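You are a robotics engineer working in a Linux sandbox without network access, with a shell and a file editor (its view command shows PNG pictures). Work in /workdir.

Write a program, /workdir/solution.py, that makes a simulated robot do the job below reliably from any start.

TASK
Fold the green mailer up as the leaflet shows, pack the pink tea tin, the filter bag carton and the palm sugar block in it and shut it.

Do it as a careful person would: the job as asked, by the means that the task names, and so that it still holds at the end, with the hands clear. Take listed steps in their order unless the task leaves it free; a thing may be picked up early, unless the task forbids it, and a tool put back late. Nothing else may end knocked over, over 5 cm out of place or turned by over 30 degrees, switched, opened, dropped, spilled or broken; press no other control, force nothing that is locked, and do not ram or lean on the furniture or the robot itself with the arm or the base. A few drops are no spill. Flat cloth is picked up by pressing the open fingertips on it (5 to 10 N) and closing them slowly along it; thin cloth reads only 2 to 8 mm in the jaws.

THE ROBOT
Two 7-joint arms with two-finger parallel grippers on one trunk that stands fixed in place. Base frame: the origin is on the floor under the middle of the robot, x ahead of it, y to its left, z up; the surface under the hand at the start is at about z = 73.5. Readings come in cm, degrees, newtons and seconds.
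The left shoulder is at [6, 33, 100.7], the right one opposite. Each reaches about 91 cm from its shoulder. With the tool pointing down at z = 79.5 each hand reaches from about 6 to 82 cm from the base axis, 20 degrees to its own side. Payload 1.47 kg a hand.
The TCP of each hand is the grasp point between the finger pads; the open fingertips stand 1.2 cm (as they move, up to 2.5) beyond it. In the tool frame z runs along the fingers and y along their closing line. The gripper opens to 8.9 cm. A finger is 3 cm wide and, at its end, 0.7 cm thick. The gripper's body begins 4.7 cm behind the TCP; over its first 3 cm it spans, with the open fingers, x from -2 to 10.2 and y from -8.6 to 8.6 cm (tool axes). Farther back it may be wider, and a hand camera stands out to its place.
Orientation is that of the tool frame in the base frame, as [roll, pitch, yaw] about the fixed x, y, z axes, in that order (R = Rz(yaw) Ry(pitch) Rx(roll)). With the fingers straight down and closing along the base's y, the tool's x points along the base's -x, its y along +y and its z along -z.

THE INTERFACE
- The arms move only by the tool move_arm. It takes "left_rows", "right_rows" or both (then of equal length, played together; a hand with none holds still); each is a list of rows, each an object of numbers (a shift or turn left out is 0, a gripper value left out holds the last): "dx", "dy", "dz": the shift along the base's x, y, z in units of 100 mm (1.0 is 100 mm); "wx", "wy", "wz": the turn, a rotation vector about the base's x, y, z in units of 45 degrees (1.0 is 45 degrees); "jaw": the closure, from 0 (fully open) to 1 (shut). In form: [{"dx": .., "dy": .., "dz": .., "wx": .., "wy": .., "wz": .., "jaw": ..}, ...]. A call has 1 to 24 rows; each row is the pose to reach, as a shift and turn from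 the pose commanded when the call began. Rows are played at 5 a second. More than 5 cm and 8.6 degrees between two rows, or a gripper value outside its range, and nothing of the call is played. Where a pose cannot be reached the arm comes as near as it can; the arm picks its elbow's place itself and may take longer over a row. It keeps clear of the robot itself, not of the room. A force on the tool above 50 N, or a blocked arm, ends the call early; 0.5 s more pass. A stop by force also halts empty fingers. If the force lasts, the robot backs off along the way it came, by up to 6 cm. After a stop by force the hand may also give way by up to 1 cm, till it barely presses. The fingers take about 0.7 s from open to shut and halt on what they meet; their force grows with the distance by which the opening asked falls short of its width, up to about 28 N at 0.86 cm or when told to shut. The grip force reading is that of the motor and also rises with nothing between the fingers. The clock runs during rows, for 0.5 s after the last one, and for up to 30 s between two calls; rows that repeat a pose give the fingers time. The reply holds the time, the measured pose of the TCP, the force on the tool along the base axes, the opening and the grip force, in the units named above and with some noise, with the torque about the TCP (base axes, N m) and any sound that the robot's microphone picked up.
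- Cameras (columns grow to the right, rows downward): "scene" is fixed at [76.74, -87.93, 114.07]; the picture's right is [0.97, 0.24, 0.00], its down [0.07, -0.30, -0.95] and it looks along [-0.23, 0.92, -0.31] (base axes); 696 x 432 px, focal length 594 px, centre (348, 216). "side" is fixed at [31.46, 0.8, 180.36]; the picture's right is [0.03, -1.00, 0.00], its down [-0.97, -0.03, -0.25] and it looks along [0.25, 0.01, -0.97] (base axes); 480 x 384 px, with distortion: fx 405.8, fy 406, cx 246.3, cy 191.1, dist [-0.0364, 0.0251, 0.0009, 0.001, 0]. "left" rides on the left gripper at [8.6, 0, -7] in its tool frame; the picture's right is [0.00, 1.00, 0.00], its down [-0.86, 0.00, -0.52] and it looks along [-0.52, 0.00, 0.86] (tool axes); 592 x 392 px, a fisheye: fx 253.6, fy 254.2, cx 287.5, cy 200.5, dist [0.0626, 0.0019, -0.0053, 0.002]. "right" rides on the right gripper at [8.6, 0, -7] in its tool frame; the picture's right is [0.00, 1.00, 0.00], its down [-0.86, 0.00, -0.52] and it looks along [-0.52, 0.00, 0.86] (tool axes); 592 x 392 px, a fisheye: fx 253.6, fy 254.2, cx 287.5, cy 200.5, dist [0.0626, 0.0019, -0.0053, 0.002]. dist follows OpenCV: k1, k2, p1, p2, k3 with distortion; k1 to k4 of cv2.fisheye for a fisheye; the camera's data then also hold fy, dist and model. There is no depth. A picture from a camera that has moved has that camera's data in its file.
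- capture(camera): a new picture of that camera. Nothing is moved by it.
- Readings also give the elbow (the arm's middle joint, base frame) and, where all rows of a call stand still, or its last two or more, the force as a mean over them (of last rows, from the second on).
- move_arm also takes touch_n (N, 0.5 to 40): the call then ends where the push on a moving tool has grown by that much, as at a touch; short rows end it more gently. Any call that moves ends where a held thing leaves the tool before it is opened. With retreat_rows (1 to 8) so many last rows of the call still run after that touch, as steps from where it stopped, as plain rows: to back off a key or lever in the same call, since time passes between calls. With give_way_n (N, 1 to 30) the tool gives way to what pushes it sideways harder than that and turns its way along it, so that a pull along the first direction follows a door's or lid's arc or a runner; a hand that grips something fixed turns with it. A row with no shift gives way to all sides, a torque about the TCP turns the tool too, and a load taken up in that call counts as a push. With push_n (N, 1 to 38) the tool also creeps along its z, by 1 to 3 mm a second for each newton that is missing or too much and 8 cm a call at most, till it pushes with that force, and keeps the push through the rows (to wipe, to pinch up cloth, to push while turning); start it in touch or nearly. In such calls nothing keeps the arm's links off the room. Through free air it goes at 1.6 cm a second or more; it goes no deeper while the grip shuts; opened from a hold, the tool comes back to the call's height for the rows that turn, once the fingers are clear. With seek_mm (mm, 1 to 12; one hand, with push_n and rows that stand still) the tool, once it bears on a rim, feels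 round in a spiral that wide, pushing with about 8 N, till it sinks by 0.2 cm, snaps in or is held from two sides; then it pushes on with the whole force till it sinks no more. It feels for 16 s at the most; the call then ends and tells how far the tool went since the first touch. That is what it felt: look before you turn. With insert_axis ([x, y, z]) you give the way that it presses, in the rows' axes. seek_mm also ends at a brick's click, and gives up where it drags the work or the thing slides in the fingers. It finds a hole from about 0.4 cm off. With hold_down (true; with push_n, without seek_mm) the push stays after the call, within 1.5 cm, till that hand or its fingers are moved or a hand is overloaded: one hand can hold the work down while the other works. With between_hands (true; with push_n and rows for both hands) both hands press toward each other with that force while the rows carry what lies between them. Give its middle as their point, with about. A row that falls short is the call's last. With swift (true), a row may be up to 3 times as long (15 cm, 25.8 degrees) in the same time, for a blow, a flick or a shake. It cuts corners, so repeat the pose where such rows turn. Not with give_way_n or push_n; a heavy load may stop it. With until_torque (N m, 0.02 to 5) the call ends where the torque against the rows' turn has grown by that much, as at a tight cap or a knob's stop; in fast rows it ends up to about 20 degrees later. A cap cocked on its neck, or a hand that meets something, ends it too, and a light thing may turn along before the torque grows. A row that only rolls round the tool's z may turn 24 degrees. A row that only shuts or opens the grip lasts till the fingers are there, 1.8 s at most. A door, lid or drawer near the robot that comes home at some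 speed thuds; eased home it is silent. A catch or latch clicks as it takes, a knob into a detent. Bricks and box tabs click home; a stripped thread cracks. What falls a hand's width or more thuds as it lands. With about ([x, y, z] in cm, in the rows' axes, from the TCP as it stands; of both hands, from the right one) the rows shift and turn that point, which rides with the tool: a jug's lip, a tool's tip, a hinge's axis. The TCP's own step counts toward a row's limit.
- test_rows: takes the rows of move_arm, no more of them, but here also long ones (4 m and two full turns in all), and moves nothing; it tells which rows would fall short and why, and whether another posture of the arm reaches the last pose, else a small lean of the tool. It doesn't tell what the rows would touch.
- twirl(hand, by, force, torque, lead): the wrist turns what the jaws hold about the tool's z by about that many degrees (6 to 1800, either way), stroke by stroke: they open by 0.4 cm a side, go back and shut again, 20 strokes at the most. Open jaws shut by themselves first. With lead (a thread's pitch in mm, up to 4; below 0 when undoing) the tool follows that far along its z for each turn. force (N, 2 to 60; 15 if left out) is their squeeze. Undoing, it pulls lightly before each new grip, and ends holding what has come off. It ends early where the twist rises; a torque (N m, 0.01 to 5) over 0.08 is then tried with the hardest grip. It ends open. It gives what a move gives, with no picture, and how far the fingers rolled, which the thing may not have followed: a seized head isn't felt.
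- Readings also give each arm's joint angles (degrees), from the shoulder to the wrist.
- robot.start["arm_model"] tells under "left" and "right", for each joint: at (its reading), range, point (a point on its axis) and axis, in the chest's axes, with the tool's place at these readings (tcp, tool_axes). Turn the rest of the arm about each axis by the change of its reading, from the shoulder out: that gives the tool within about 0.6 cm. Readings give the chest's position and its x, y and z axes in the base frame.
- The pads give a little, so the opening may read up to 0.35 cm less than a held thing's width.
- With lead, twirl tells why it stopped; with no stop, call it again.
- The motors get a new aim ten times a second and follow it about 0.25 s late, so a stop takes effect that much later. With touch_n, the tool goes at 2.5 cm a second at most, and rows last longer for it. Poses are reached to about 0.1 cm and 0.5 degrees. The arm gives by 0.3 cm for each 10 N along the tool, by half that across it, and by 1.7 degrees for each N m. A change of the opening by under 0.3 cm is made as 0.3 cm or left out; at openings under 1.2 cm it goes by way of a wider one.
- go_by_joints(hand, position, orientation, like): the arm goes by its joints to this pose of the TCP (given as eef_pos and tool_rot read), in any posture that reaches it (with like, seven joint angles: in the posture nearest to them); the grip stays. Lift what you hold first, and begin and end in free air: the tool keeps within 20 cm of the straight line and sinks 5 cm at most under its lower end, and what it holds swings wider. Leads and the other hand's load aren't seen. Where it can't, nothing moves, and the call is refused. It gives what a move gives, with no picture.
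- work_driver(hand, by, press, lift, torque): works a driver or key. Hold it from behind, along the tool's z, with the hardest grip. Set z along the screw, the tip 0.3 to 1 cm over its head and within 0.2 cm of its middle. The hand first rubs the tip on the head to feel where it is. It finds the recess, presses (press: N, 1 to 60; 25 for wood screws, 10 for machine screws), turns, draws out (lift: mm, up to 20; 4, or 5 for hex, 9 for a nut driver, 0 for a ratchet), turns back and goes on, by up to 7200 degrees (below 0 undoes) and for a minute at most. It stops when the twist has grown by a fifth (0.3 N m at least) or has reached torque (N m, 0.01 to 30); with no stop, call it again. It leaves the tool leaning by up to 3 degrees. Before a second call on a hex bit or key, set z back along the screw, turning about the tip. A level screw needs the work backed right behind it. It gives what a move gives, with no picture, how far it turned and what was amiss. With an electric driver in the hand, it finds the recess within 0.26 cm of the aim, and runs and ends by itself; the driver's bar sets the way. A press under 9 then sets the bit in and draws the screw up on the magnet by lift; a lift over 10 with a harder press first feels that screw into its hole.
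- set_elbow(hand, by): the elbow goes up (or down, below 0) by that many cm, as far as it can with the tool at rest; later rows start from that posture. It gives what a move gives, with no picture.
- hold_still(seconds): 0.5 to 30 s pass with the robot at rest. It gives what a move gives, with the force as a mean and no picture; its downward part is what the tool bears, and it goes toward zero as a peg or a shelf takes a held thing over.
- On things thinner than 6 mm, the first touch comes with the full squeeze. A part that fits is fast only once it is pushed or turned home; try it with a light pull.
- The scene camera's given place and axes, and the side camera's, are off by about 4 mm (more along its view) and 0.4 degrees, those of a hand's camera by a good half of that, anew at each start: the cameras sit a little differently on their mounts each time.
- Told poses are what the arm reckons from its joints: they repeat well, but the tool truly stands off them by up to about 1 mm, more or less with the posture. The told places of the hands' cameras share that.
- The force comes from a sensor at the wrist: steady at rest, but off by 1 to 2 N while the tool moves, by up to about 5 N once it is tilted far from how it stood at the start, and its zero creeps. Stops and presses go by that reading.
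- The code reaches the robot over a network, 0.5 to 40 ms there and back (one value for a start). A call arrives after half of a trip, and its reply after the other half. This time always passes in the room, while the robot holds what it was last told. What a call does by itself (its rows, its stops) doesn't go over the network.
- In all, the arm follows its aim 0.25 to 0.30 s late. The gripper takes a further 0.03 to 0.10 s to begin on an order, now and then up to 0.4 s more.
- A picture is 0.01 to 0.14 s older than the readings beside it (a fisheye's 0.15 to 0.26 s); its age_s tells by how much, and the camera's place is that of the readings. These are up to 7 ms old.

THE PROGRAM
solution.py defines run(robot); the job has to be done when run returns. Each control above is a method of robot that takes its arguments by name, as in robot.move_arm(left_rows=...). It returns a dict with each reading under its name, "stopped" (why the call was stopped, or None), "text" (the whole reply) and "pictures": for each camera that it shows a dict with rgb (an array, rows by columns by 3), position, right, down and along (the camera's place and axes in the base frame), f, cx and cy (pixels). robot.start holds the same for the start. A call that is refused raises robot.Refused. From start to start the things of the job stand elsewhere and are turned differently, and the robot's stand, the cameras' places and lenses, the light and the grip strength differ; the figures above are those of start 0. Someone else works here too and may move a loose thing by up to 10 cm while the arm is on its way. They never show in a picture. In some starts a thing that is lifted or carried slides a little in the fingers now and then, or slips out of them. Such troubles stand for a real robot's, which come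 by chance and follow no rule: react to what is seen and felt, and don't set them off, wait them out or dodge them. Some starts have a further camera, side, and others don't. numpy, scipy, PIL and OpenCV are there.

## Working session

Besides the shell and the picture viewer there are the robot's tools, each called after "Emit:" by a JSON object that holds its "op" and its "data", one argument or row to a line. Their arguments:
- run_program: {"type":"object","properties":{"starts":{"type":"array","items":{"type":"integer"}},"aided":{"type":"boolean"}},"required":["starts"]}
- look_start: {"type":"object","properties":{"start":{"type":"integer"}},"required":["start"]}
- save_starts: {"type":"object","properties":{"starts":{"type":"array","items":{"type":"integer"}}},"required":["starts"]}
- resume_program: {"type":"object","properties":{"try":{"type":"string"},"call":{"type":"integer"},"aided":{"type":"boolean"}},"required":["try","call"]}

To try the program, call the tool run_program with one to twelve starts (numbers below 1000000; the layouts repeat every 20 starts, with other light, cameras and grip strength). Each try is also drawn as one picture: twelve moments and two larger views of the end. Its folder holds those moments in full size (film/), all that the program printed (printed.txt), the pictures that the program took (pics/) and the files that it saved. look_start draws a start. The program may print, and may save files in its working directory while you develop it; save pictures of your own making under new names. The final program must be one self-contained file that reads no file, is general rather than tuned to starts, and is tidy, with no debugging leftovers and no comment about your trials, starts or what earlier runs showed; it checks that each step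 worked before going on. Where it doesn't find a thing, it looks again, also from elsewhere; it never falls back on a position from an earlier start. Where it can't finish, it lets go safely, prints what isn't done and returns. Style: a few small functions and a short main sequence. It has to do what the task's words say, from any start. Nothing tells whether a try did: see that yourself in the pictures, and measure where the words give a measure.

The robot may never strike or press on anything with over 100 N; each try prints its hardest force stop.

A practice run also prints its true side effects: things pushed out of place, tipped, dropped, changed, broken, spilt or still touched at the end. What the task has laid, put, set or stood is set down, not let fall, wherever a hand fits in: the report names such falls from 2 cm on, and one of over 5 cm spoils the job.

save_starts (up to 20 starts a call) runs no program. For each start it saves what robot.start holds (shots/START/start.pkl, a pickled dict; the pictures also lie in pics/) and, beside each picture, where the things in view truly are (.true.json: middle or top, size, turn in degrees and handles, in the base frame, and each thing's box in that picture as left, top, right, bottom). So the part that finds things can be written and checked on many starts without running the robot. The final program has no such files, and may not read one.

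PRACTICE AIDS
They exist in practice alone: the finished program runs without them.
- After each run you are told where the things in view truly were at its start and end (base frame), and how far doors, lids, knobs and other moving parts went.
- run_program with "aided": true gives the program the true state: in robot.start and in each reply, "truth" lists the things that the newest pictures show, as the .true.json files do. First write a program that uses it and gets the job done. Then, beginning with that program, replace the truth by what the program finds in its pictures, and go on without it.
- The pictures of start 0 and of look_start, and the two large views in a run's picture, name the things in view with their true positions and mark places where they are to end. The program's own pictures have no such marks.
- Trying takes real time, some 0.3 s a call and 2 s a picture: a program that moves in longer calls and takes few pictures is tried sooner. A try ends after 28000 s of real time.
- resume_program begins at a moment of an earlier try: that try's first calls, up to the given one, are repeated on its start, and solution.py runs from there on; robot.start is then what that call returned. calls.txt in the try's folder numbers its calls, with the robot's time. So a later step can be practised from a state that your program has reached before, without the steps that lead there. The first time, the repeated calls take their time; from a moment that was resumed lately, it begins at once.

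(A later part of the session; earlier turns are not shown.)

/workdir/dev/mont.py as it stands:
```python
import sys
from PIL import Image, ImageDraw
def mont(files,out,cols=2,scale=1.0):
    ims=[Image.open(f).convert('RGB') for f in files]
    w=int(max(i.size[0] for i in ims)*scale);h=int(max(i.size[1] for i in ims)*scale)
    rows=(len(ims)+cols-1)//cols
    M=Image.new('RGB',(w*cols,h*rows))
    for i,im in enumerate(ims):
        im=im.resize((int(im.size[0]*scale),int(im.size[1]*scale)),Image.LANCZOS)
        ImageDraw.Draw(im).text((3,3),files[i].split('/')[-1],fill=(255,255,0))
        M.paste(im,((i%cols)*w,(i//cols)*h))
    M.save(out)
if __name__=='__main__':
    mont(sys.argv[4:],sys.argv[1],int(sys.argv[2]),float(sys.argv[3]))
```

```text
truly, parts that move: green mailer front wall turns from 90 (shut) to 0 (open) degrees: 0 at the start, 0 to 153.8 on the way, 89.5 at the end; green mailer left front ear turns from 90 (shut) to 0 (open) degrees: -0 at the start, -54.4 to 149.4 on the way, 89.5 at the end; green mailer left outer wall turns from 90 (shut) to 0 (open) degrees: -0 at the start, -0 to 90.4 on the way, 89.6 at the end; green mailer right front ear turns from 90 (shut) to 0 (open) degrees: -0 at the start, -54.4 to 150.5 on the way, 89.5 at the end; green mailer back wall turns from 90 (shut) to 0 (open) degrees: -0 at the start, -0 to 154.4 on the way, 90.9 at the end; green mailer right outer wall turns from 90 (shut) to 0 (open) degrees: -0 at the start, -0 to 90.4 on the way, 89.6 at the end; green mailer left wall top turns from 90 (shut) to 0 (open) degrees: 0 at the start, -0.5 to 98.1 on the way, 92.1 at the end; green mailer left back ear turns from 90 (shut) to 0 (open) degrees: 0 at the start, -52.9 to 156 on the way, 89.5 at the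 end
The mailer is folded, packed and shut.

start 283: the program ran to its end; ended at 702 s after 417 calls; force stops 0; side effects: none; picture: runs/139_start283/film.png
truly, at the start (base frame, cm): green mailer middle [40.2, 10.9, 73.6], turned -47.0 degrees; pink tea tin middle [54.0, -26.8, 75.4], turned -98.0 degrees; green mailer inside top [40.5, 11.2, 73.8], turned -47.0 degrees; filter bag carton middle [62.8, -28.6, 75.3], turned -107.0 degrees; palm sugar block middle [71.6, -30.4, 75.3], turned -99.0 degrees; green mailer right outer wall middle [48.8, 1.8, 73.6], turned to -0.0 degrees (shut 90.0, open 0.0); green mailer back wall middle [46.8, 17.1, 73.6], turned to -0.0 degrees (shut 90.0, open 0.0); green mailer right back ear middle [54.7, 8.6, 73.6], turned to 0.0 degrees (shut 90.0, open 0.0); green mailer right wall top middle [51.2, -0.7, 73.6], turned to 0.0 degrees (shut 90.0, open 0.0); green mailer front wall middle [33.6, 4.7, 73.6], turned to 0.0 degrees (shut 90.0, open 0.0); green mailer right front ear middle [41.7, -3.7, 73.6], turned to -0.0 degrees (shut 90.0, open 0.0); green mailer right inner wall middle [53.5, -3.2, 73.6], turned to 0.0 degrees (shut 90.0, open 0.0); green mailer lid middle [53.2, 23.2, 73.6], turned to -0.0 degrees (shut 90.0, open 0.0); green mailer right lid wing middle [60.5, 15.6, 73.6], turned to 0.0 degrees (shut 90.0, open 0.0); green mailer left outer wall middle [31.6, 20.0, 73.6], turned to -0.0 degrees (shut 90.0, open 0.0); green mailer left back ear middle [38.7, 25.5, 73.6], turned to 0.0 degrees (shut 90.0, open 0.0)
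truly, at the end (base frame, cm): green mailer middle [48.0, 15.4, 73.6], turned -90.0 degrees; pink tea tin middle [51.0, 18.9, 74.8], turned 89.0 degrees; filter bag carton middle [45.6, 19.0, 74.7], turned 90.0 degrees; palm sugar block middle [46.5, 12.3, 74.7], turned 1.0 degrees; green mailer right wall top middle [48.0, 6.4, 79.9], turned to 92.5 degrees (shut 90.0, open 0.0); green mailer left wall top middle [48.1, 24.4, 79.9], turned to 92.1 degrees (shut 90.0, open 0.0); green mailer right lid wing middle [48.0, 7.1, 77.4], turned to 89.0 degrees (shut 90.0, open 0.0); green mailer left lid wing middle [48.1, 23.6, 77.4], turned to 89.3 degrees (shut 90.0, open 0.0); green mailer right outer wall middle [48.0, 6.0, 76.8], turned to 89.6 degrees (shut 90.0, open 0.0); green mailer right front ear middle [44.7, 6.4, 76.7], turned to 89.5 degrees (shut 90.0, open 0.0); green mailer right inner wall middle [48.0, 6.7, 76.8], turned to 86.8 degrees (shut 90.0, open 0.0); green mailer left outer wall middle [48.1, 24.7, 76.8], turned to 89.6 degrees (shut 90.0, open 0.0); green mailer left front ear middle [44.8, 24.4, 76.7], turned to 89.5 degrees (shut 90.0, open 0.0); green mailer left inner wall middle [48.1, 24.0, 76.8], turned to 87.2 degrees (shut 90.0, open 0.0); green mailer lid middle [48.1, 15.4, 79.7], turned to 91.0 degrees (shut 90.0, open 0.0); green mailer left back ear middle [51.3, 24.4, 76.6], turned to 89.5 degrees (shut 90.0, open 0.0)
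truly, parts that move: green mailer right outer wall turns from 90 (shut) to 0 (open) degrees: -0 at the start, -0 to 90.4 on the way, 89.6 at the end; green mailer back wall turns from 90 (shut) to 0 (open) degrees: -0 at the start, -0 to 153.8 on the way, 91.1 at the end; green mailer right back ear turns from 90 (shut) to 0 (open) degrees: 0 at the start, -50.5 to 158.8 on the way, 89.5 at the end; green mailer right wall top turns from 90 (shut) to 0 (open) degrees: 0 at the start, 0 to 98 on the way, 92.5 at the end; green mailer front wall turns from 90 (shut) to 0 (open) degrees: 0 at the start, 0 to 153.8 on the way, 89.3 at the end; green mailer right front ear turns from 90 (shut) to 0 (open) degrees: -0 at the start, -54.4 to 152.1 on the way, 89.5 at the end; green mailer right inner wall turns from 90 (shut) to 0 (open) degrees: 0 at the start, 0 to 107.5 on the way, 86.8 at the end; green mailer lid turns from 90 (shut) to 0 (open) degrees: -0 at the start, -25.9 to 91 on the way, 91 at the end
pack: the filter bag carton is not gripped well
The mailer is folded, packed and shut.

start 284: the program ran to its end; ended at 786 s after 458 calls; force stops 0; side effects: none; picture: runs/139_start284/film.png
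truly, at the start (base frame, cm): green mailer middle [42.5, 24.2, 73.6], turned -121.0 degrees; pink tea tin middle [34.9, -12.1, 75.4], turned -83.0 degrees; green mailer inside top [42.8, 24.0, 73.8], turned -121.0 degrees; filter bag carton middle [43.9, -11.7, 75.3], turned -92.0 degrees; palm sugar block middle [52.9, -11.3, 75.3], turned -84.0 degrees; green mailer front wall middle [34.8, 28.9, 73.6], turned to 0.0 degrees (shut 90.0, open 0.0); green mailer left outer wall middle [48.9, 35.0, 73.6], turned to -0.0 degrees (shut 90.0, open 0.0); green mailer left front ear middle [40.8, 38.8, 73.6], turned to -0.0 degrees (shut 90.0, open 0.0); green mailer left wall top middle [50.7, 37.9, 73.6], turned to 0.0 degrees (shut 90.0, open 0.0); order board middle [43.9, -11.7, 73.9], turned -87.0 degrees; green mailer back wall middle [50.2, 19.6, 73.6], turned to -0.0 degrees (shut 90.0, open 0.0); green mailer left back ear middle [56.1, 29.6, 73.6], turned to 0.0 degrees (shut 90.0, open 0.0); green mailer left inner wall middle [52.5, 40.9, 73.6], turned to 0.0 degrees (shut 90.0, open 0.0); green mailer right front ear middle [28.8, 18.9, 73.6], turned to -0.0 degrees (shut 90.0, open 0.0); green mailer right outer wall middle [36.0, 13.5, 73.6], turned to -0.0 degrees (shut 90.0, open 0.0); green mailer right back ear middle [44.1, 9.7, 73.6], turned to 0.0 degrees (shut 90.0, open 0.0)
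truly, at the end (base frame, cm): green mailer middle [48.8, 17.3, 73.6], turned -91.0 degrees; pink tea tin middle [51.8, 20.8, 74.8], turned -91.0 degrees; green mailer inside top [49.2, 17.3, 73.8], turned -91.0 degrees; filter bag carton middle [46.7, 21.0, 74.7], turned -90.0 degrees; palm sugar block middle [47.2, 14.2, 74.7], turned 180.0 degrees; green mailer right wall top middle [48.5, 8.2, 79.9], turned to 92.4 degrees (shut 90.0, open 0.0); green mailer left wall top middle [49.0, 26.3, 79.9], turned to 92.1 degrees (shut 90.0, open 0.0); green mailer right lid wing middle [48.6, 9.0, 77.4], turned to 89.0 degrees (shut 90.0, open 0.0); green mailer left lid wing middle [49.0, 25.4, 77.4], turned to 90.4 degrees (shut 90.0, open 0.0); green mailer left outer wall middle [49.0, 26.6, 76.8], turned to 89.6 degrees (shut 90.0, open 0.0); green mailer left front ear middle [45.7, 26.4, 76.7], turned to 89.5 degrees (shut 90.0, open 0.0); green mailer right front ear middle [45.2, 8.3, 76.7], turned to 89.5 degrees (shut 90.0, open 0.0); green mailer right outer wall middle [48.5, 7.9, 76.8], turned to 89.6 degrees (shut 90.0, open 0.0); green mailer left inner wall middle [49.0, 25.9, 76.8], turned to 87.3 degrees (shut 90.0, open 0.0); green mailer right inner wall middle [48.6, 8.6, 76.8], turned to 87.0 degrees (shut 90.0, open 0.0); green mailer lid middle [48.8, 17.3, 79.8], turned to 90.8 degrees (shut 90.0, open 0.0)
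truly, parts that move: green mailer front wall turns from 90 (shut) to 0 (open) degrees: 0 at the start, 0 to 152.4 on the way, 89.2 at the end; green mailer left outer wall turns from 90 (shut) to 0 (open) degrees: -0 at the start, -0 to 90.4 on the way, 89.6 at the end; green mailer left front ear turns from 90 (shut) to 0 (open) degrees: -0 at the start, -49.5 to 151 on the way, 89.5 at the end; green mailer left wall top turns from 90 (shut) to 0 (open) degrees: 0 at the start, -0.6 to 98.4 on the way, 92.1 at the end; green mailer back wall turns from 90 (shut) to 0 (open) degrees: -0 at the start, -0 to 154.8 on the way, 91.2 at the end; green mailer left back ear turns from 90 (shut) to 0 (open) degrees: 0 at the start, -54.1 to 156.4 on the way, 89.5 at the end; green mailer left inner wall turns from 90 (shut) to 0 (open) degrees: 0 at the start, 0 to 107.5 on the way, 87.3 at the end; green mailer right front ear turns from 90 (shut) to 0 (open) degrees: -0 at the start, -49.5 to 149.7 on the way, 89.5 at the end
pack: the filter bag carton is not gripped well
The mailer is folded, packed and shut.

start 285: the program ran to its end; ended at 688 s after 408 calls; force stops 0; side effects: none; picture: runs/139_start285/film.png
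truly, at the start (base frame, cm): green mailer middle [47.3, 8.8, 73.6], turned -111.0 degrees; pink tea tin middle [69.1, -17.5, 75.4], turned 171.0 degrees; green mailer inside top [47.7, 8.6, 73.8], turned -111.0 degrees; filter bag carton middle [67.1, -26.3, 75.3], turned 162.0 degrees; palm sugar block middle [65.2, -35.0, 75.3], turned 170.0 degrees; green mailer front wall middle [38.9, 12.0, 73.6], turned to 0.0 degrees (shut 90.0, open 0.0); green mailer left outer wall middle [51.8, 20.4, 73.6], turned to -0.0 degrees (shut 90.0, open 0.0); green mailer back wall middle [55.8, 5.5, 73.6], turned to -0.0 degrees (shut 90.0, open 0.0); green mailer left front ear middle [43.1, 22.8, 73.6], turned to -0.0 degrees (shut 90.0, open 0.0); green mailer right outer wall middle [42.8, -2.9, 73.6], turned to -0.0 degrees (shut 90.0, open 0.0); green mailer right front ear middle [34.8, 1.1, 73.6], turned to -0.0 degrees (shut 90.0, open 0.0); green mailer left wall top middle [53.0, 23.7, 73.6], turned to 0.0 degrees (shut 90.0, open 0.0); green mailer left back ear middle [59.8, 16.4, 73.6], turned to 0.0 degrees (shut 90.0, open 0.0); green mailer right wall top middle [41.6, -6.2, 73.6], turned to 0.0 degrees (shut 90.0, open 0.0); green mailer right back ear middle [51.5, -5.3, 73.6], turned to 0.0 degrees (shut 90.0, open 0.0); green mailer left inner wall middle [54.2, 26.9, 73.6], turned to 0.0 degrees (shut 90.0, open 0.0)
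truly, at the end (base frame, cm): green mailer middle [47.9, 16.5, 73.6], turned -92.0 degrees; pink tea tin middle [50.8, 20.5, 74.8], turned -89.0 degrees; green mailer inside top [48.3, 16.5, 73.8], turned -92.0 degrees; filter bag carton middle [45.8, 20.3, 74.7], turned -91.0 degrees; palm sugar block middle [46.1, 13.6, 74.7], turned 0.0 degrees; green mailer right wall top middle [47.6, 7.5, 79.9], turned to 92.5 degrees (shut 90.0, open 0.0); green mailer left wall top middle [48.1, 25.5, 79.9], turned to 92.4 degrees (shut 90.0, open 0.0); green mailer right lid wing middle [47.7, 8.3, 77.5], turned to 89.0 degrees (shut 90.0, open 0.0); green mailer left lid wing middle [48.1, 24.8, 77.5], turned to 89.1 degrees (shut 90.0, open 0.0); green mailer right outer wall middle [47.6, 7.2, 76.8], turned to 89.6 degrees (shut 90.0, open 0.0); green mailer right front ear middle [44.3, 7.6, 76.7], turned to 89.5 degrees (shut 90.0, open 0.0); green mailer right inner wall middle [47.6, 7.9, 76.8], turned to 86.8 degrees (shut 90.0, open 0.0); green mailer left outer wall middle [48.1, 25.9, 76.8], turned to 89.6 degrees (shut 90.0, open 0.0); green mailer left front ear middle [44.8, 25.6, 76.7], turned to 89.5 degrees (shut 90.0, open 0.0); green mailer left inner wall middle [48.1, 25.2, 76.8], turned to 86.9 degrees (shut 90.0, open 0.0); green mailer lid middle [47.9, 16.5, 79.8], turned to 90.6 degrees (shut 90.0, open 0.0)
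truly, parts that move: green mailer front wall turns from 90 (shut) to 0 (open) degrees: 0 at the start, 0 to 154 on the way, 89.4 at the end; green mailer left outer wall turns from 90 (shut) to 0 (open) degrees: -0 at the start, -0.6 to 90.4 on the way, 89.6 at the end; green mailer back wall turns from 90 (shut) to 0 (open) degrees: -0 at the start, -0 to 153.1 on the way, 91 at the end; green mailer left front ear turns from 90 (shut) to 0 (open) degrees: -0 at the start, -55.2 to 149.6 on the way, 89.5 at the end; green mailer right outer wall turns from 90 (shut) to 0 (open) degrees: -0 at the start, -0 to 90.4 on the way, 89.6 at the end; green mailer right front ear turns from 90 (shut) to 0 (open) degrees: -0 at the start, -55.2 to 150.5 on the way, 89.5 at the end; green mailer left wall top turns from 90 (shut) to 0 (open) degrees: 0 at the start, -0.5 to 98.1 on the way, 92.4 at the end; green mailer left back ear turns from 90 (shut) to 0 (open) degrees: 0 at the start, -48 to 154.8 on the way, 89.5 at the end
The mailer is folded, packed and shut.

start 286: the program ran to its end; ended at 727 s after 430 calls; force stops 0; side effects: none; picture: runs/139_start286/film.png
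truly, at the start (base frame, cm): green mailer middle [64.3, 13.6, 73.6], turned 10.0 degrees; pink tea tin middle [67.3, -7.5, 75.4], turned 124.0 degrees; green mailer inside top [64.2, 14.0, 73.8], turned 10.0 degrees; filter bag carton middle [59.5, -12.0, 75.3], turned 115.0 degrees; palm sugar block middle [51.7, -16.5, 75.3], turned 123.0 degrees; green mailer left back ear middle [51.3, 20.4, 73.6], turned to 0.0 degrees (shut 90.0, open 0.0); green mailer left lid wing middle [50.8, 29.5, 73.6], turned to 0.0 degrees (shut 90.0, open 0.0); green mailer left wall top middle [48.6, 10.8, 73.6], turned to 0.0 degrees (shut 90.0, open 0.0); green mailer left outer wall middle [52.0, 11.4, 73.6], turned to -0.0 degrees (shut 90.0, open 0.0); green mailer left inner wall middle [45.2, 10.2, 73.6], turned to 0.0 degrees (shut 90.0, open 0.0); green mailer back wall middle [62.7, 22.6, 73.6], turned to -0.0 degrees (shut 90.0, open 0.0); green mailer lid middle [61.1, 31.3, 73.6], turned to -0.0 degrees (shut 90.0, open 0.0); order board middle [59.5, -12.0, 73.9], turned 120.0 degrees; green mailer tuck flap middle [59.6, 39.7, 73.6], turned to -0.0 degrees (shut 90.0, open 0.0); green mailer left front ear middle [54.5, 2.8, 73.6], turned to -0.0 degrees (shut 90.0, open 0.0); green mailer right lid wing middle [71.5, 33.2, 73.6], turned to 0.0 degrees (shut 90.0, open 0.0)
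truly, at the end (base frame, cm): green mailer middle [51.2, 14.8, 73.6], turned -90.0 degrees; pink tea tin middle [54.2, 18.1, 74.8], turned -92.0 degrees; green mailer inside top [51.6, 14.8, 73.8], turned -90.0 degrees; filter bag carton middle [49.1, 18.5, 74.7], turned -89.0 degrees; palm sugar block middle [49.6, 11.7, 74.7], turned -180.0 degrees; green mailer right wall top middle [51.2, 5.8, 79.9], turned to 92.5 degrees (shut 90.0, open 0.0); green mailer left wall top middle [51.2, 23.8, 79.9], turned to 92.7 degrees (shut 90.0, open 0.0); green mailer right lid wing middle [51.3, 6.6, 77.4], turned to 89.0 degrees (shut 90.0, open 0.0); green mailer left lid wing middle [51.3, 23.0, 77.4], turned to 89.2 degrees (shut 90.0, open 0.0); green mailer right outer wall middle [51.2, 5.5, 76.8], turned to 89.6 degrees (shut 90.0, open 0.0); green mailer right front ear middle [47.9, 5.8, 76.7], turned to 89.5 degrees (shut 90.0, open 0.0); green mailer left outer wall middle [51.2, 24.2, 76.8], turned to 89.6 degrees (shut 90.0, open 0.0); green mailer left front ear middle [47.9, 23.8, 76.7], turned to 89.5 degrees (shut 90.0, open 0.0); green mailer right inner wall middle [51.2, 6.2, 76.8], turned to 86.8 degrees (shut 90.0, open 0.0); green mailer left inner wall middle [51.2, 23.4, 76.8], turned to 86.7 degrees (shut 90.0, open 0.0); green mailer lid middle [51.3, 14.8, 79.7], turned to 91.2 degrees (shut 90.0, open 0.0)
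truly, parts that move: green mailer left back ear turns from 90 (shut) to 0 (open) degrees: 0 at the start, -46.9 to 157.1 on the way, 89.5 at the end; green mailer left lid wing turns from 90 (shut) to 0 (open) degrees: 0 at the start, 0 to 153.2 on the way, 89.2 at the end; green mailer left wall top turns from 90 (shut) to 0 (open) degrees: 0 at the start, -0.6 to 97.9 on the way, 92.7 at the end; green mailer left outer wall turns from 90 (shut) to 0 (open) degrees: -0 at the start, -0.4 to 90.4 on the way, 89.6 at the end; green mailer left inner wall turns from 90 (shut) to 0 (open) degrees: 0 at the start, 0 to 110.1 on the way, 86.7 at the end; green mailer back wall turns from 90 (shut) to 0 (open) degrees: -0 at the start, -0 to 152.8 on the way, 91.1 at the end; green mailer lid turns from 90 (shut) to 0 (open) degrees: -0 at the start, -26.4 to 91.2 on the way, 91.2 at the end; green mailer tuck flap turns from 90 (shut) to 0 (open) degrees: -0 at the start, -0 to 119.5 on the way, 88.4 at the end
The mailer is folded, packed and shut.

start 287: the program ran to its end; ended at 799 s after 484 calls; force stops 0; side effects: none; picture: runs/139_start287/film.png
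truly, at the start (base frame, cm): green mailer middle [44.1, 19.6, 73.6], turned -127.0 degrees; pink tea tin middle [43.1, -18.3, 75.4], turned -80.0 degrees; green mailer inside top [44.4, 19.4, 73.8], turned -127.0 degrees; filter bag carton middle [52.1, -17.4, 75.3], turned -89.0 degrees; palm sugar block middle [61.0, -16.5, 75.3], turned -81.0 degrees; order board middle [52.1, -17.4, 73.9], turned -84.0 degrees; green mailer left outer wall middle [51.7, 29.5, 73.6], turned to -0.0 degrees (shut 90.0, open 0.0); green mailer back wall middle [51.3, 14.1, 73.6], turned to -0.0 degrees (shut 90.0, open 0.0); green mailer left back ear middle [58.2, 23.4, 73.6], turned to 0.0 degrees (shut 90.0, open 0.0); green mailer right lid wing middle [52.0, 0.3, 73.6], turned to 0.0 degrees (shut 90.0, open 0.0); green mailer left wall top middle [53.8, 32.3, 73.6], turned to 0.0 degrees (shut 90.0, open 0.0); green mailer front wall middle [36.9, 25.1, 73.6], turned to 0.0 degrees (shut 90.0, open 0.0); green mailer left front ear middle [44.1, 34.3, 73.6], turned to -0.0 degrees (shut 90.0, open 0.0); green mailer left inner wall middle [55.9, 35.0, 73.6], turned to 0.0 degrees (shut 90.0, open 0.0); green mailer lid middle [58.3, 8.7, 73.6], turned to -0.0 degrees (shut 90.0, open 0.0); green mailer left lid wing middle [64.8, 17.0, 73.6], turned to 0.0 degrees (shut 90.0, open 0.0)
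truly, at the end (base frame, cm): green mailer middle [49.0, 18.3, 73.6], turned -95.0 degrees; pink tea tin middle [52.2, 21.5, 74.8], turned 88.0 degrees; green mailer inside top [49.4, 18.3, 73.8], turned -95.0 degrees; filter bag carton middle [47.2, 22.0, 74.7], turned 85.0 degrees; green mailer left wall top middle [49.8, 27.3, 79.9], turned to 91.8 degrees (shut 90.0, open 0.0); green mailer right wall top middle [48.2, 9.4, 79.9], turned to 92.5 degrees (shut 90.0, open 0.0); green mailer left lid wing middle [49.8, 26.5, 77.4], turned to 89.0 degrees (shut 90.0, open 0.0); green mailer right lid wing middle [48.4, 10.1, 77.4], turned to 89.0 degrees (shut 90.0, open 0.0); green mailer left outer wall middle [49.8, 27.7, 76.8], turned to 89.6 degrees (shut 90.0, open 0.0); green mailer left front ear middle [46.5, 27.6, 76.7], turned to 89.5 degrees (shut 90.0, open 0.0); green mailer left inner wall middle [49.8, 26.9, 76.8], turned to 87.5 degrees (shut 90.0, open 0.0); green mailer right front ear middle [45.0, 9.6, 76.7], turned to 89.5 degrees (shut 90.0, open 0.0); green mailer right outer wall middle [48.2, 9.0, 76.8], turned to 89.6 degrees (shut 90.0, open 0.0); green mailer right inner wall middle [48.3, 9.7, 76.8], turned to 86.8 degrees (shut 90.0, open 0.0); green mailer left back ear middle [53.0, 27.0, 76.6], turned to 89.5 degrees (shut 90.0, open 0.0); green mailer lid middle [49.1, 18.3, 79.7], turned to 91.5 degrees (shut 90.0, open 0.0)
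truly, parts that move: green mailer left outer wall turns from 90 (shut) to 0 (open) degrees: -0 at the start, -0 to 90.4 on the way, 89.6 at the end; green mailer back wall turns from 90 (shut) to 0 (open) degrees: -0 at the start, -0 to 154.4 on the way, 90.6 at the end; green mailer left back ear turns from 90 (shut) to 0 (open) degrees: 0 at the start, -52.6 to 154.5 on the way, 89.5 at the end; green mailer right lid wing turns from 90 (shut) to 0 (open) degrees: 0 at the start, -1.8 to 150 on the way, 89 at the end; green mailer left wall top turns from 90 (shut) to 0 (open) degrees: 0 at the start, -0.6 to 98.1 on the way, 91.8 at the end; green mailer front wall turns from 90 (shut) to 0 (open) degrees: 0 at the start, 0 to 151.3 on the way, 89.8 at the end; green mailer left front ear turns from 90 (shut) to 0 (open) degrees: -0 at the start, -45.4 to 151.4 on the way, 89.5 at the end; green mailer left inner wall turns from 90 (shut) to 0 (open) degrees: 0 at the start, 0 to 109.3 on the way, 87.5 at the end
shut: the lid is not shut
The mailer is folded, packed and shut.

start 288: the program ran to its end; ended at 653 s after 397 calls; force stops 0; side effects: none; picture: runs/139_start288/film.png
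truly, at the start (base frame, cm): green mailer middle [57.3, 7.3, 73.6], turned 7.0 degrees; pink tea tin middle [66.8, -26.2, 75.4], turned 89.0 degrees; green mailer inside top [57.3, 7.7, 73.8], turned 7.0 degrees; filter bag carton middle [57.8, -25.4, 75.3], turned 80.0 degrees; palm sugar block middle [48.8, -24.6, 75.3], turned 88.0 degrees; green mailer left back ear middle [44.8, 14.8, 73.6], turned to 0.0 degrees (shut 90.0, open 0.0); green mailer left outer wall middle [44.9, 5.9, 73.6], turned to -0.0 degrees (shut 90.0, open 0.0); green mailer left lid wing middle [44.8, 24.0, 73.6], turned to 0.0 degrees (shut 90.0, open 0.0); green mailer left wall top middle [41.5, 5.5, 73.6], turned to 0.0 degrees (shut 90.0, open 0.0); green mailer left inner wall middle [38.0, 5.1, 73.6], turned to 0.0 degrees (shut 90.0, open 0.0); green mailer back wall middle [56.3, 16.3, 73.6], turned to -0.0 degrees (shut 90.0, open 0.0); green mailer lid middle [55.2, 25.1, 73.6], turned to -0.0 degrees (shut 90.0, open 0.0); green mailer left front ear middle [46.8, -2.9, 73.6], turned to -0.0 degrees (shut 90.0, open 0.0); green mailer tuck flap middle [54.3, 33.6, 73.6], turned to -0.0 degrees (shut 90.0, open 0.0); green mailer front wall middle [58.4, -1.6, 73.6], turned to 0.0 degrees (shut 90.0, open 0.0); green mailer right back ear middle [67.8, 17.5, 73.6], turned to 0.0 degrees (shut 90.0, open 0.0)
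truly, at the end (base frame, cm): green mailer middle [48.3, 15.0, 73.6], turned -91.0 degrees; pink tea tin middle [51.1, 18.7, 74.8], turned -90.0 degrees; green mailer inside top [48.7, 15.0, 73.8], turned -91.0 degrees; filter bag carton middle [46.1, 18.7, 74.7], turned -91.0 degrees; palm sugar block middle [46.5, 11.9, 74.7], turned 180.0 degrees; green mailer right wall top middle [48.0, 6.0, 79.9], turned to 92.5 degrees (shut 90.0, open 0.0); green mailer left wall top middle [48.5, 24.0, 79.9], turned to 92.1 degrees (shut 90.0, open 0.0); green mailer right lid wing middle [48.1, 6.8, 77.6], turned to 89.0 degrees (shut 90.0, open 0.0); green mailer left lid wing middle [48.4, 23.2, 77.6], turned to 90.2 degrees (shut 90.0, open 0.0); green mailer right outer wall middle [48.0, 5.7, 76.8], turned to 89.6 degrees (shut 90.0, open 0.0); green mailer right front ear middle [44.7, 6.1, 76.7], turned to 89.5 degrees (shut 90.0, open 0.0); green mailer left outer wall middle [48.5, 24.4, 76.8], turned to 89.6 degrees (shut 90.0, open 0.0); green mailer left front ear middle [45.2, 24.1, 76.7], turned to 89.5 degrees (shut 90.0, open 0.0); green mailer right inner wall middle [48.1, 6.4, 76.8], turned to 86.8 degrees (shut 90.0, open 0.0); green mailer left inner wall middle [48.5, 23.6, 76.8], turned to 87.2 degrees (shut 90.0, open 0.0); green mailer lid middle [48.3, 15.0, 79.9], turned to 89.6 degrees (shut 90.0, open 0.0)
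truly, parts that move: green mailer left back ear turns from 90 (shut) to 0 (open) degrees: 0 at the start, -45.6 to 155.2 on the way, 89.5 at the end; green mailer left outer wall turns from 90 (shut) to 0 (open) degrees: -0 at the start, -0.1 to 90.4 on the way, 89.6 at the end; green mailer left lid wing turns from 90 (shut) to 0 (open) degrees: 0 at the start, 0 to 154.5 on the way, 90.2 at the end; green mailer left wall top turns from 90 (shut) to 0 (open) degrees: 0 at the start, -0.6 to 98.1 on the way, 92.1 at the end; green mailer left inner wall turns from 90 (shut) to 0 (open) degrees: 0 at the start, 0 to 109.4 on the way, 87.2 at the end; green mailer back wall turns from 90 (shut) to 0 (open) degrees: -0 at the start, -0 to 152.4 on the way, 91 at the end; green mailer lid turns from 90 (shut) to 0 (open) degrees: -0 at the start, -26.7 to 89.6 on the way, 89.6 at the end; green mailer left front ear turns from 90 (shut) to 0 (open) degrees: -0 at the start, -53 to 150.4 on the way, 89.5 at the end
The mailer is folded, packed and shut.

start 289: the program ran to its end; ended at 709 s after 422 calls; force stops 0; side effects: none; picture: runs/139_start289/film.png
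truly, at the start (base frame, cm): green mailer middle [58.9, 20.8, 73.6], turned -62.0 degrees; pink tea tin middle [66.2, -11.4, 75.4], turned -179.0 degrees; green mailer inside top [59.2, 21.0, 73.8], turned -62.0 degrees; filter bag carton middle [65.8, -20.3, 75.3], turned 172.0 degrees; palm sugar block middle [65.4, -29.3, 75.3], turned -180.0 degrees; green mailer front wall middle [50.9, 16.5, 73.6], turned to 0.0 degrees (shut 90.0, open 0.0); green mailer left front ear middle [45.5, 26.7, 73.6], turned to -0.0 degrees (shut 90.0, open 0.0); green mailer right front ear middle [56.6, 6.3, 73.6], turned to -0.0 degrees (shut 90.0, open 0.0); green mailer left outer wall middle [52.9, 31.8, 73.6], turned to -0.0 degrees (shut 90.0, open 0.0); green mailer left wall top middle [51.3, 34.8, 73.6], turned to 0.0 degrees (shut 90.0, open 0.0); green mailer right outer wall middle [64.8, 9.8, 73.6], turned to -0.0 degrees (shut 90.0, open 0.0); green mailer back wall middle [66.8, 25.1, 73.6], turned to -0.0 degrees (shut 90.0, open 0.0); green mailer left inner wall middle [49.6, 37.8, 73.6], turned to 0.0 degrees (shut 90.0, open 0.0); green mailer right wall top middle [66.5, 6.7, 73.6], turned to 0.0 degrees (shut 90.0, open 0.0); green mailer left back ear middle [61.2, 35.2, 73.6], turned to 0.0 degrees (shut 90.0, open 0.0); green mailer right back ear middle [72.2, 14.8, 73.6], turned to 0.0 degrees (shut 90.0, open 0.0)
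truly, at the end (base frame, cm): green mailer middle [51.5, 14.6, 73.6], turned -90.0 degrees; pink tea tin middle [54.5, 18.3, 74.8], turned -90.0 degrees; green mailer inside top [51.9, 14.6, 73.8], turned -90.0 degrees; filter bag carton middle [49.4, 18.3, 74.7], turned -89.0 degrees; palm sugar block middle [49.9, 11.5, 74.7], turned 0.0 degrees; green mailer right wall top middle [51.5, 5.6, 79.9], turned to 92.5 degrees (shut 90.0, open 0.0); green mailer left wall top middle [51.6, 23.6, 79.9], turned to 91.7 degrees (shut 90.0, open 0.0); green mailer right lid wing middle [51.6, 6.4, 77.4], turned to 90.1 degrees (shut 90.0, open 0.0); green mailer left lid wing middle [51.6, 22.8, 77.4], turned to 89.7 degrees (shut 90.0, open 0.0); green mailer right front ear middle [48.2, 5.6, 76.7], turned to 89.5 degrees (shut 90.0, open 0.0); green mailer right outer wall middle [51.5, 5.3, 76.8], turned to 89.6 degrees (shut 90.0, open 0.0); green mailer left front ear middle [48.3, 23.7, 76.7], turned to 89.5 degrees (shut 90.0, open 0.0); green mailer left outer wall middle [51.6, 24.0, 76.8], turned to 89.6 degrees (shut 90.0, open 0.0); green mailer right inner wall middle [51.5, 6.0, 76.8], turned to 86.8 degrees (shut 90.0, open 0.0); green mailer left inner wall middle [51.6, 23.3, 76.8], turned to 87.7 degrees (shut 90.0, open 0.0); green mailer lid middle [51.6, 14.6, 79.7], turned to 91.0 degrees (shut 90.0, open 0.0)
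truly, parts that move: green mailer front wall turns from 90 (shut) to 0 (open) degrees: 0 at the start, 0 to 150.7 on the way, 89.2 at the end; green mailer left front ear turns from 90 (shut) to 0 (open) degrees: -0 at the start, -43.3 to 149 on the way, 89.5 at the end; green mailer right front ear turns from 90 (shut) to 0 (open) degrees: -0 at the start, -43.3 to 150.2 on the way, 89.5 at the end; green mailer left outer wall turns from 90 (shut) to 0 (open) degrees: -0 at the start, -0.4 to 90.4 on the way, 89.6 at the end; green mailer left wall top turns from 90 (shut) to 0 (open) degrees: 0 at the start, -0.4 to 97.9 on the way, 91.7 at the end; green mailer right outer wall turns from 90 (shut) to 0 (open) degrees: -0 at the start, -0 to 90.4 on the way, 89.6 at the end; green mailer back wall turns from 90 (shut) to 0 (open) degrees: -0 at the start, -0 to 152 on the way, 91.1 at the end; green mailer left inner wall turns from 90 (shut) to 0 (open) degrees: 0 at the start, 0 to 109.6 on the way, 87.7 at the end
The mailer is folded, packed and shut.
```

```bash
cd /workdir; for r in 283 284; do echo $r; awk '$2>440 && $2<545 {printf "%s:%s:%s ", $1,$2,substr($4,1,3)}' runs/139_start$r/calls.txt; echo; done; ls runs/139_start287/pics | grep png | tail -34 | tr '\n' ' '; ls runs/139_start287/film; cat dev/seq.py
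```

```text
283
240:440.1:go_ 241:442.7:go_ 242:442.7:cap 243:442.8:cap 244:444.4:go_ 245:450.1:go_ 246:450.1:cap 247:450.1:cap 248:451.7:mov 249:456.9:go_ 250:457.0:cap 251:459.8:go_ 252:461.2:mov 253:461.2:cap 254:462.8:mov 255:462.9:cap 256:463.9:mov 257:465.4:mov 258:466.8:mov 259:468.2:mov 260:473.6:mov 261:476.2:mov 262:476.2:cap 263:476.3:cap 264:480.0:mov 265:480.1:cap 266:480.1:cap 267:481.4:mov 268:484.0:mov 269:489.2:mov 270:490.6:mov 271:492.2:mov 272:494.1:mov 273:495.3:go_ 274:495.4:cap 275:495.4:cap 276:498.2:mov 277:500.4:mov 278:503.2:mov 279:504.2:mov 280:506.1:mov 281:507.2:go_ 282:507.2:cap 283:507.3:cap 284:509.0:mov 285:510.1:go_ 286:510.9:go_ 287:511.0:cap 288:511.0:cap 289:512.5:mov 290:517.8:go_ 291:517.9:cap 292:522.5:go_ 293:524.0:mov 294:524.1:cap 295:525.7:mov 296:525.8:cap 297:526.8:mov 298:528.3:mov 299:530.3:mov 300:531.6:mov 301:537.0:mov 302:538.4:mov 303:538.5:cap 304:538.5:cap 305:541.0:mov 306:541.1:cap 307:541.1:cap 308:542.5:mov 309:544.2:mov 
284
227:440.5:mov 228:441.9:mov 229:443.2:mov 230:445.6:mov 231:445.6:cap 232:445.6:cap 233:448.5:mov 234:448.5:cap 235:448.5:cap 236:449.8:mov 237:451.6:mov 238:456.8:mov 239:458.1:mov 240:459.5:mov 241:462.3:mov 242:463.3:go_ 243:463.3:cap 244:463.3:cap 245:466.8:mov 246:469.0:mov 247:471.8:mov 248:472.7:mov 249:474.5:mov 250:475.3:go_ 251:475.3:cap 252:475.4:cap 253:478.0:mov 254:481.7:mov 255:484.8:mov 256:486.2:mov 257:488.0:mov 258:488.8:go_ 259:488.8:cap 260:488.9:cap 261:490.1:mov 262:491.3:go_ 263:492.1:go_ 264:492.1:cap 265:492.1:cap 266:493.8:mov 267:499.5:go_ 268:499.5:cap 269:506.0:go_ 270:507.6:mov 271:507.6:cap 272:509.2:mov 273:509.2:cap 274:510.5:mov 275:511.9:mov 276:513.7:mov 277:516.3:mov 278:518.3:mov 279:519.2:mov 280:520.2:mov 281:521.4:go_ 282:527.1:go_ 283:527.2:cap 284:527.2:cap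 285:528.9:go_ 286:534.5:go_ 287:534.5:cap 288:534.5:cap 289:536.2:mov 290:542.0:go_ 291:542.0:cap 
439_left.png 440_right.png 442_left.png 443_right.png 450_left.png 451_right.png 456_left.png 457_right.png 459_left.png 460_right.png 462_left.png 463_right.png 470_left.png 471_right.png 476_left.png 477_right.png 479_left.png 480_right.png 483_left.png 484_right.png 497_left.png 498_right.png 500_left.png 506_left.png 507_right.png 510_left.png 511_right.png 513_left.png 514_right.png 517_left.png 518_right.png 531_left.png 532_right.png 534_left.png 00_0s.png
01_36s.png
02_60s.png
03_97s.png
04_122s.png
05_190s.png
06_241s.png
07_342s.png
08_430s.png
09_593s.png
10_699s.png
11_799s.png
import json,glob,sys
d,a,b=sys.argv[1],int(sys.argv[2]),int(sys.argv[3]); o=[]
for f in sorted(glob.glob(f'/workdir/runs/{d}/pics/*.json')):
    p=json.load(open(f)); n=f.split('/')[-1][:-5]
    if a<=int(n[:3])<=b: o.append(f"{n[:5]}:{p['position'][0]:.0f},{p['position'][1]:.0f},{p['position'][2]:.0f}")
print(' '.join(o))
```

View /workdir/runs/139_start287/film.png

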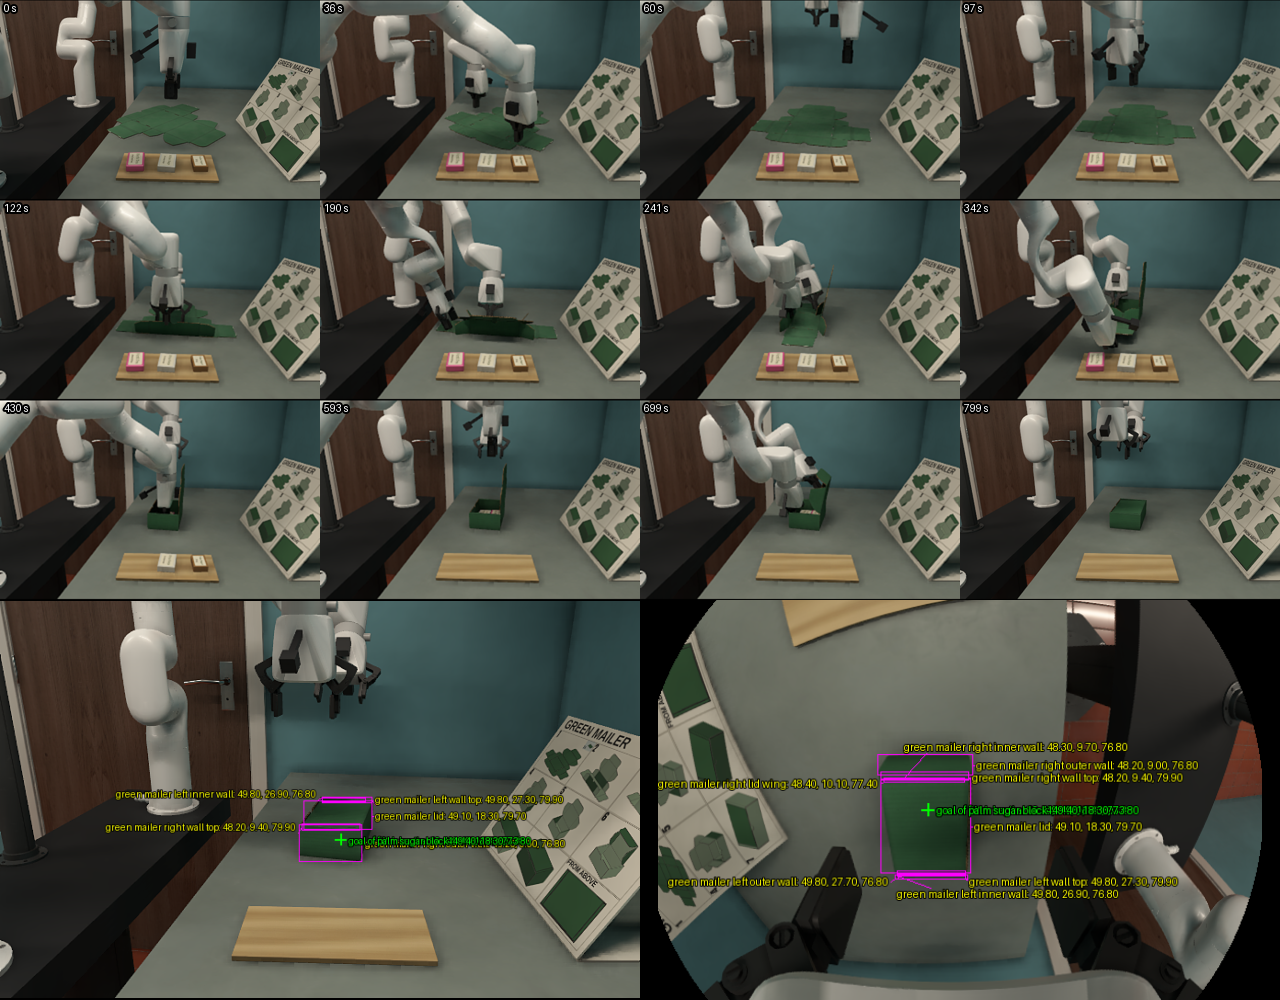

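```bash
cd /workdir; python3 dev/seq.py 139_start284 300 345; python3 dev/seq.py 139_start283 240 300; python3 dev/seq.py 139_start287 405 445
```

```text
300_l:46,45,102 301_r:42,13,110 305_l:46,44,110 306_r:42,13,111 310_r:44,-18,111 313_r:40,-12,98 315_r:36,-11,88 326_l:50,43,120 327_r:50,-29,121 330_l:46,44,110 331_r:42,13,111 334_r:44,-18,111 337_r:34,-7,96 339_r:29,-6,88
240_r:43,13,109 248_l:46,43,102 249_r:43,13,110 257_l:46,43,102 258_r:43,13,110 262_l:46,42,110 263_r:43,12,111 266_r:63,-35,111 269_r:66,-30,98 271_r:71,-31,88 282_l:50,43,120 283_r:50,-29,121 286_l:46,42,110 287_r:43,12,111 291_r:63,-35,111 294_r:60,-26,98 296_r:64,-25,88
407_l:48,46,102 408_r:42,14,110 411_l:48,46,102 412_r:42,14,110 416_l:43,35,110 417_r:51,-4,111 419_l:43,34,87 420_r:51,-4,111 422_l:44,34,82 423_r:51,-4,111 430_l:44,34,82 431_r:50,-14,102 436_l:43,35,111 437_r:57,-13,111 439_l:43,34,87 440_r:57,-13,111 442_l:44,34,82 443_r:57,-13,111
```

```bash
cd /workdir; python3 dev/mont.py /tmp/m.png 4 0.66 runs/139_start283/pics/{266,269,271,291}_right.png runs/139_start284/pics/{310,315,334}_right.png runs/139_start287/pics/412_right.png
```

```text
(no output)
```

View /tmp/m.png

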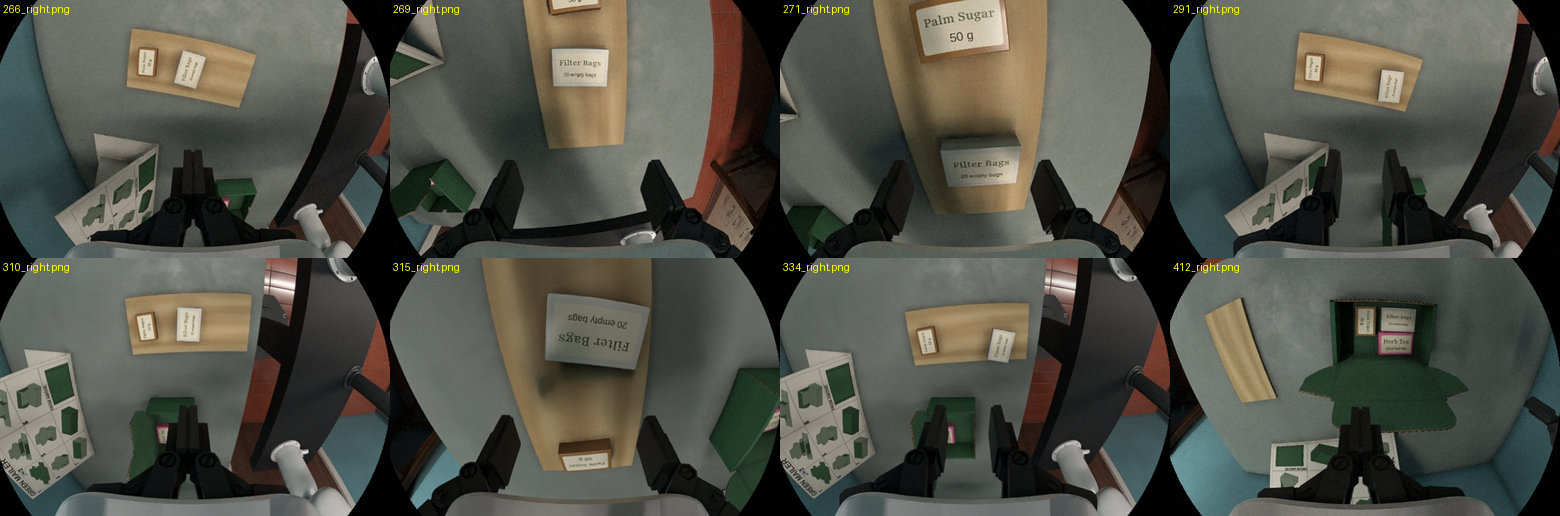

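```bash
cd /workdir; cmp solution.py /tmp/solution_135.py && cmp solution.py runs/139_start289/solution.py && echo "final file = tested file"; cat runs/135_*/printed.txt runs/139_*/printed.txt | cut -c1-70 | sort | uniq -c
```

```text
final file = tested file
     20 The mailer is folded, packed and shut.
      2 pack: the filter bag carton is not gripped well
      1 pack: the palm sugar block has slipped from the fingers
      1 pack: the palm sugar block lay too close to something
      1 raise_back: the back panel is not folded
      1 shut: a move fell short: stopped in row 8 (right hand): the force on t
      1 shut: the lid is not shut
```

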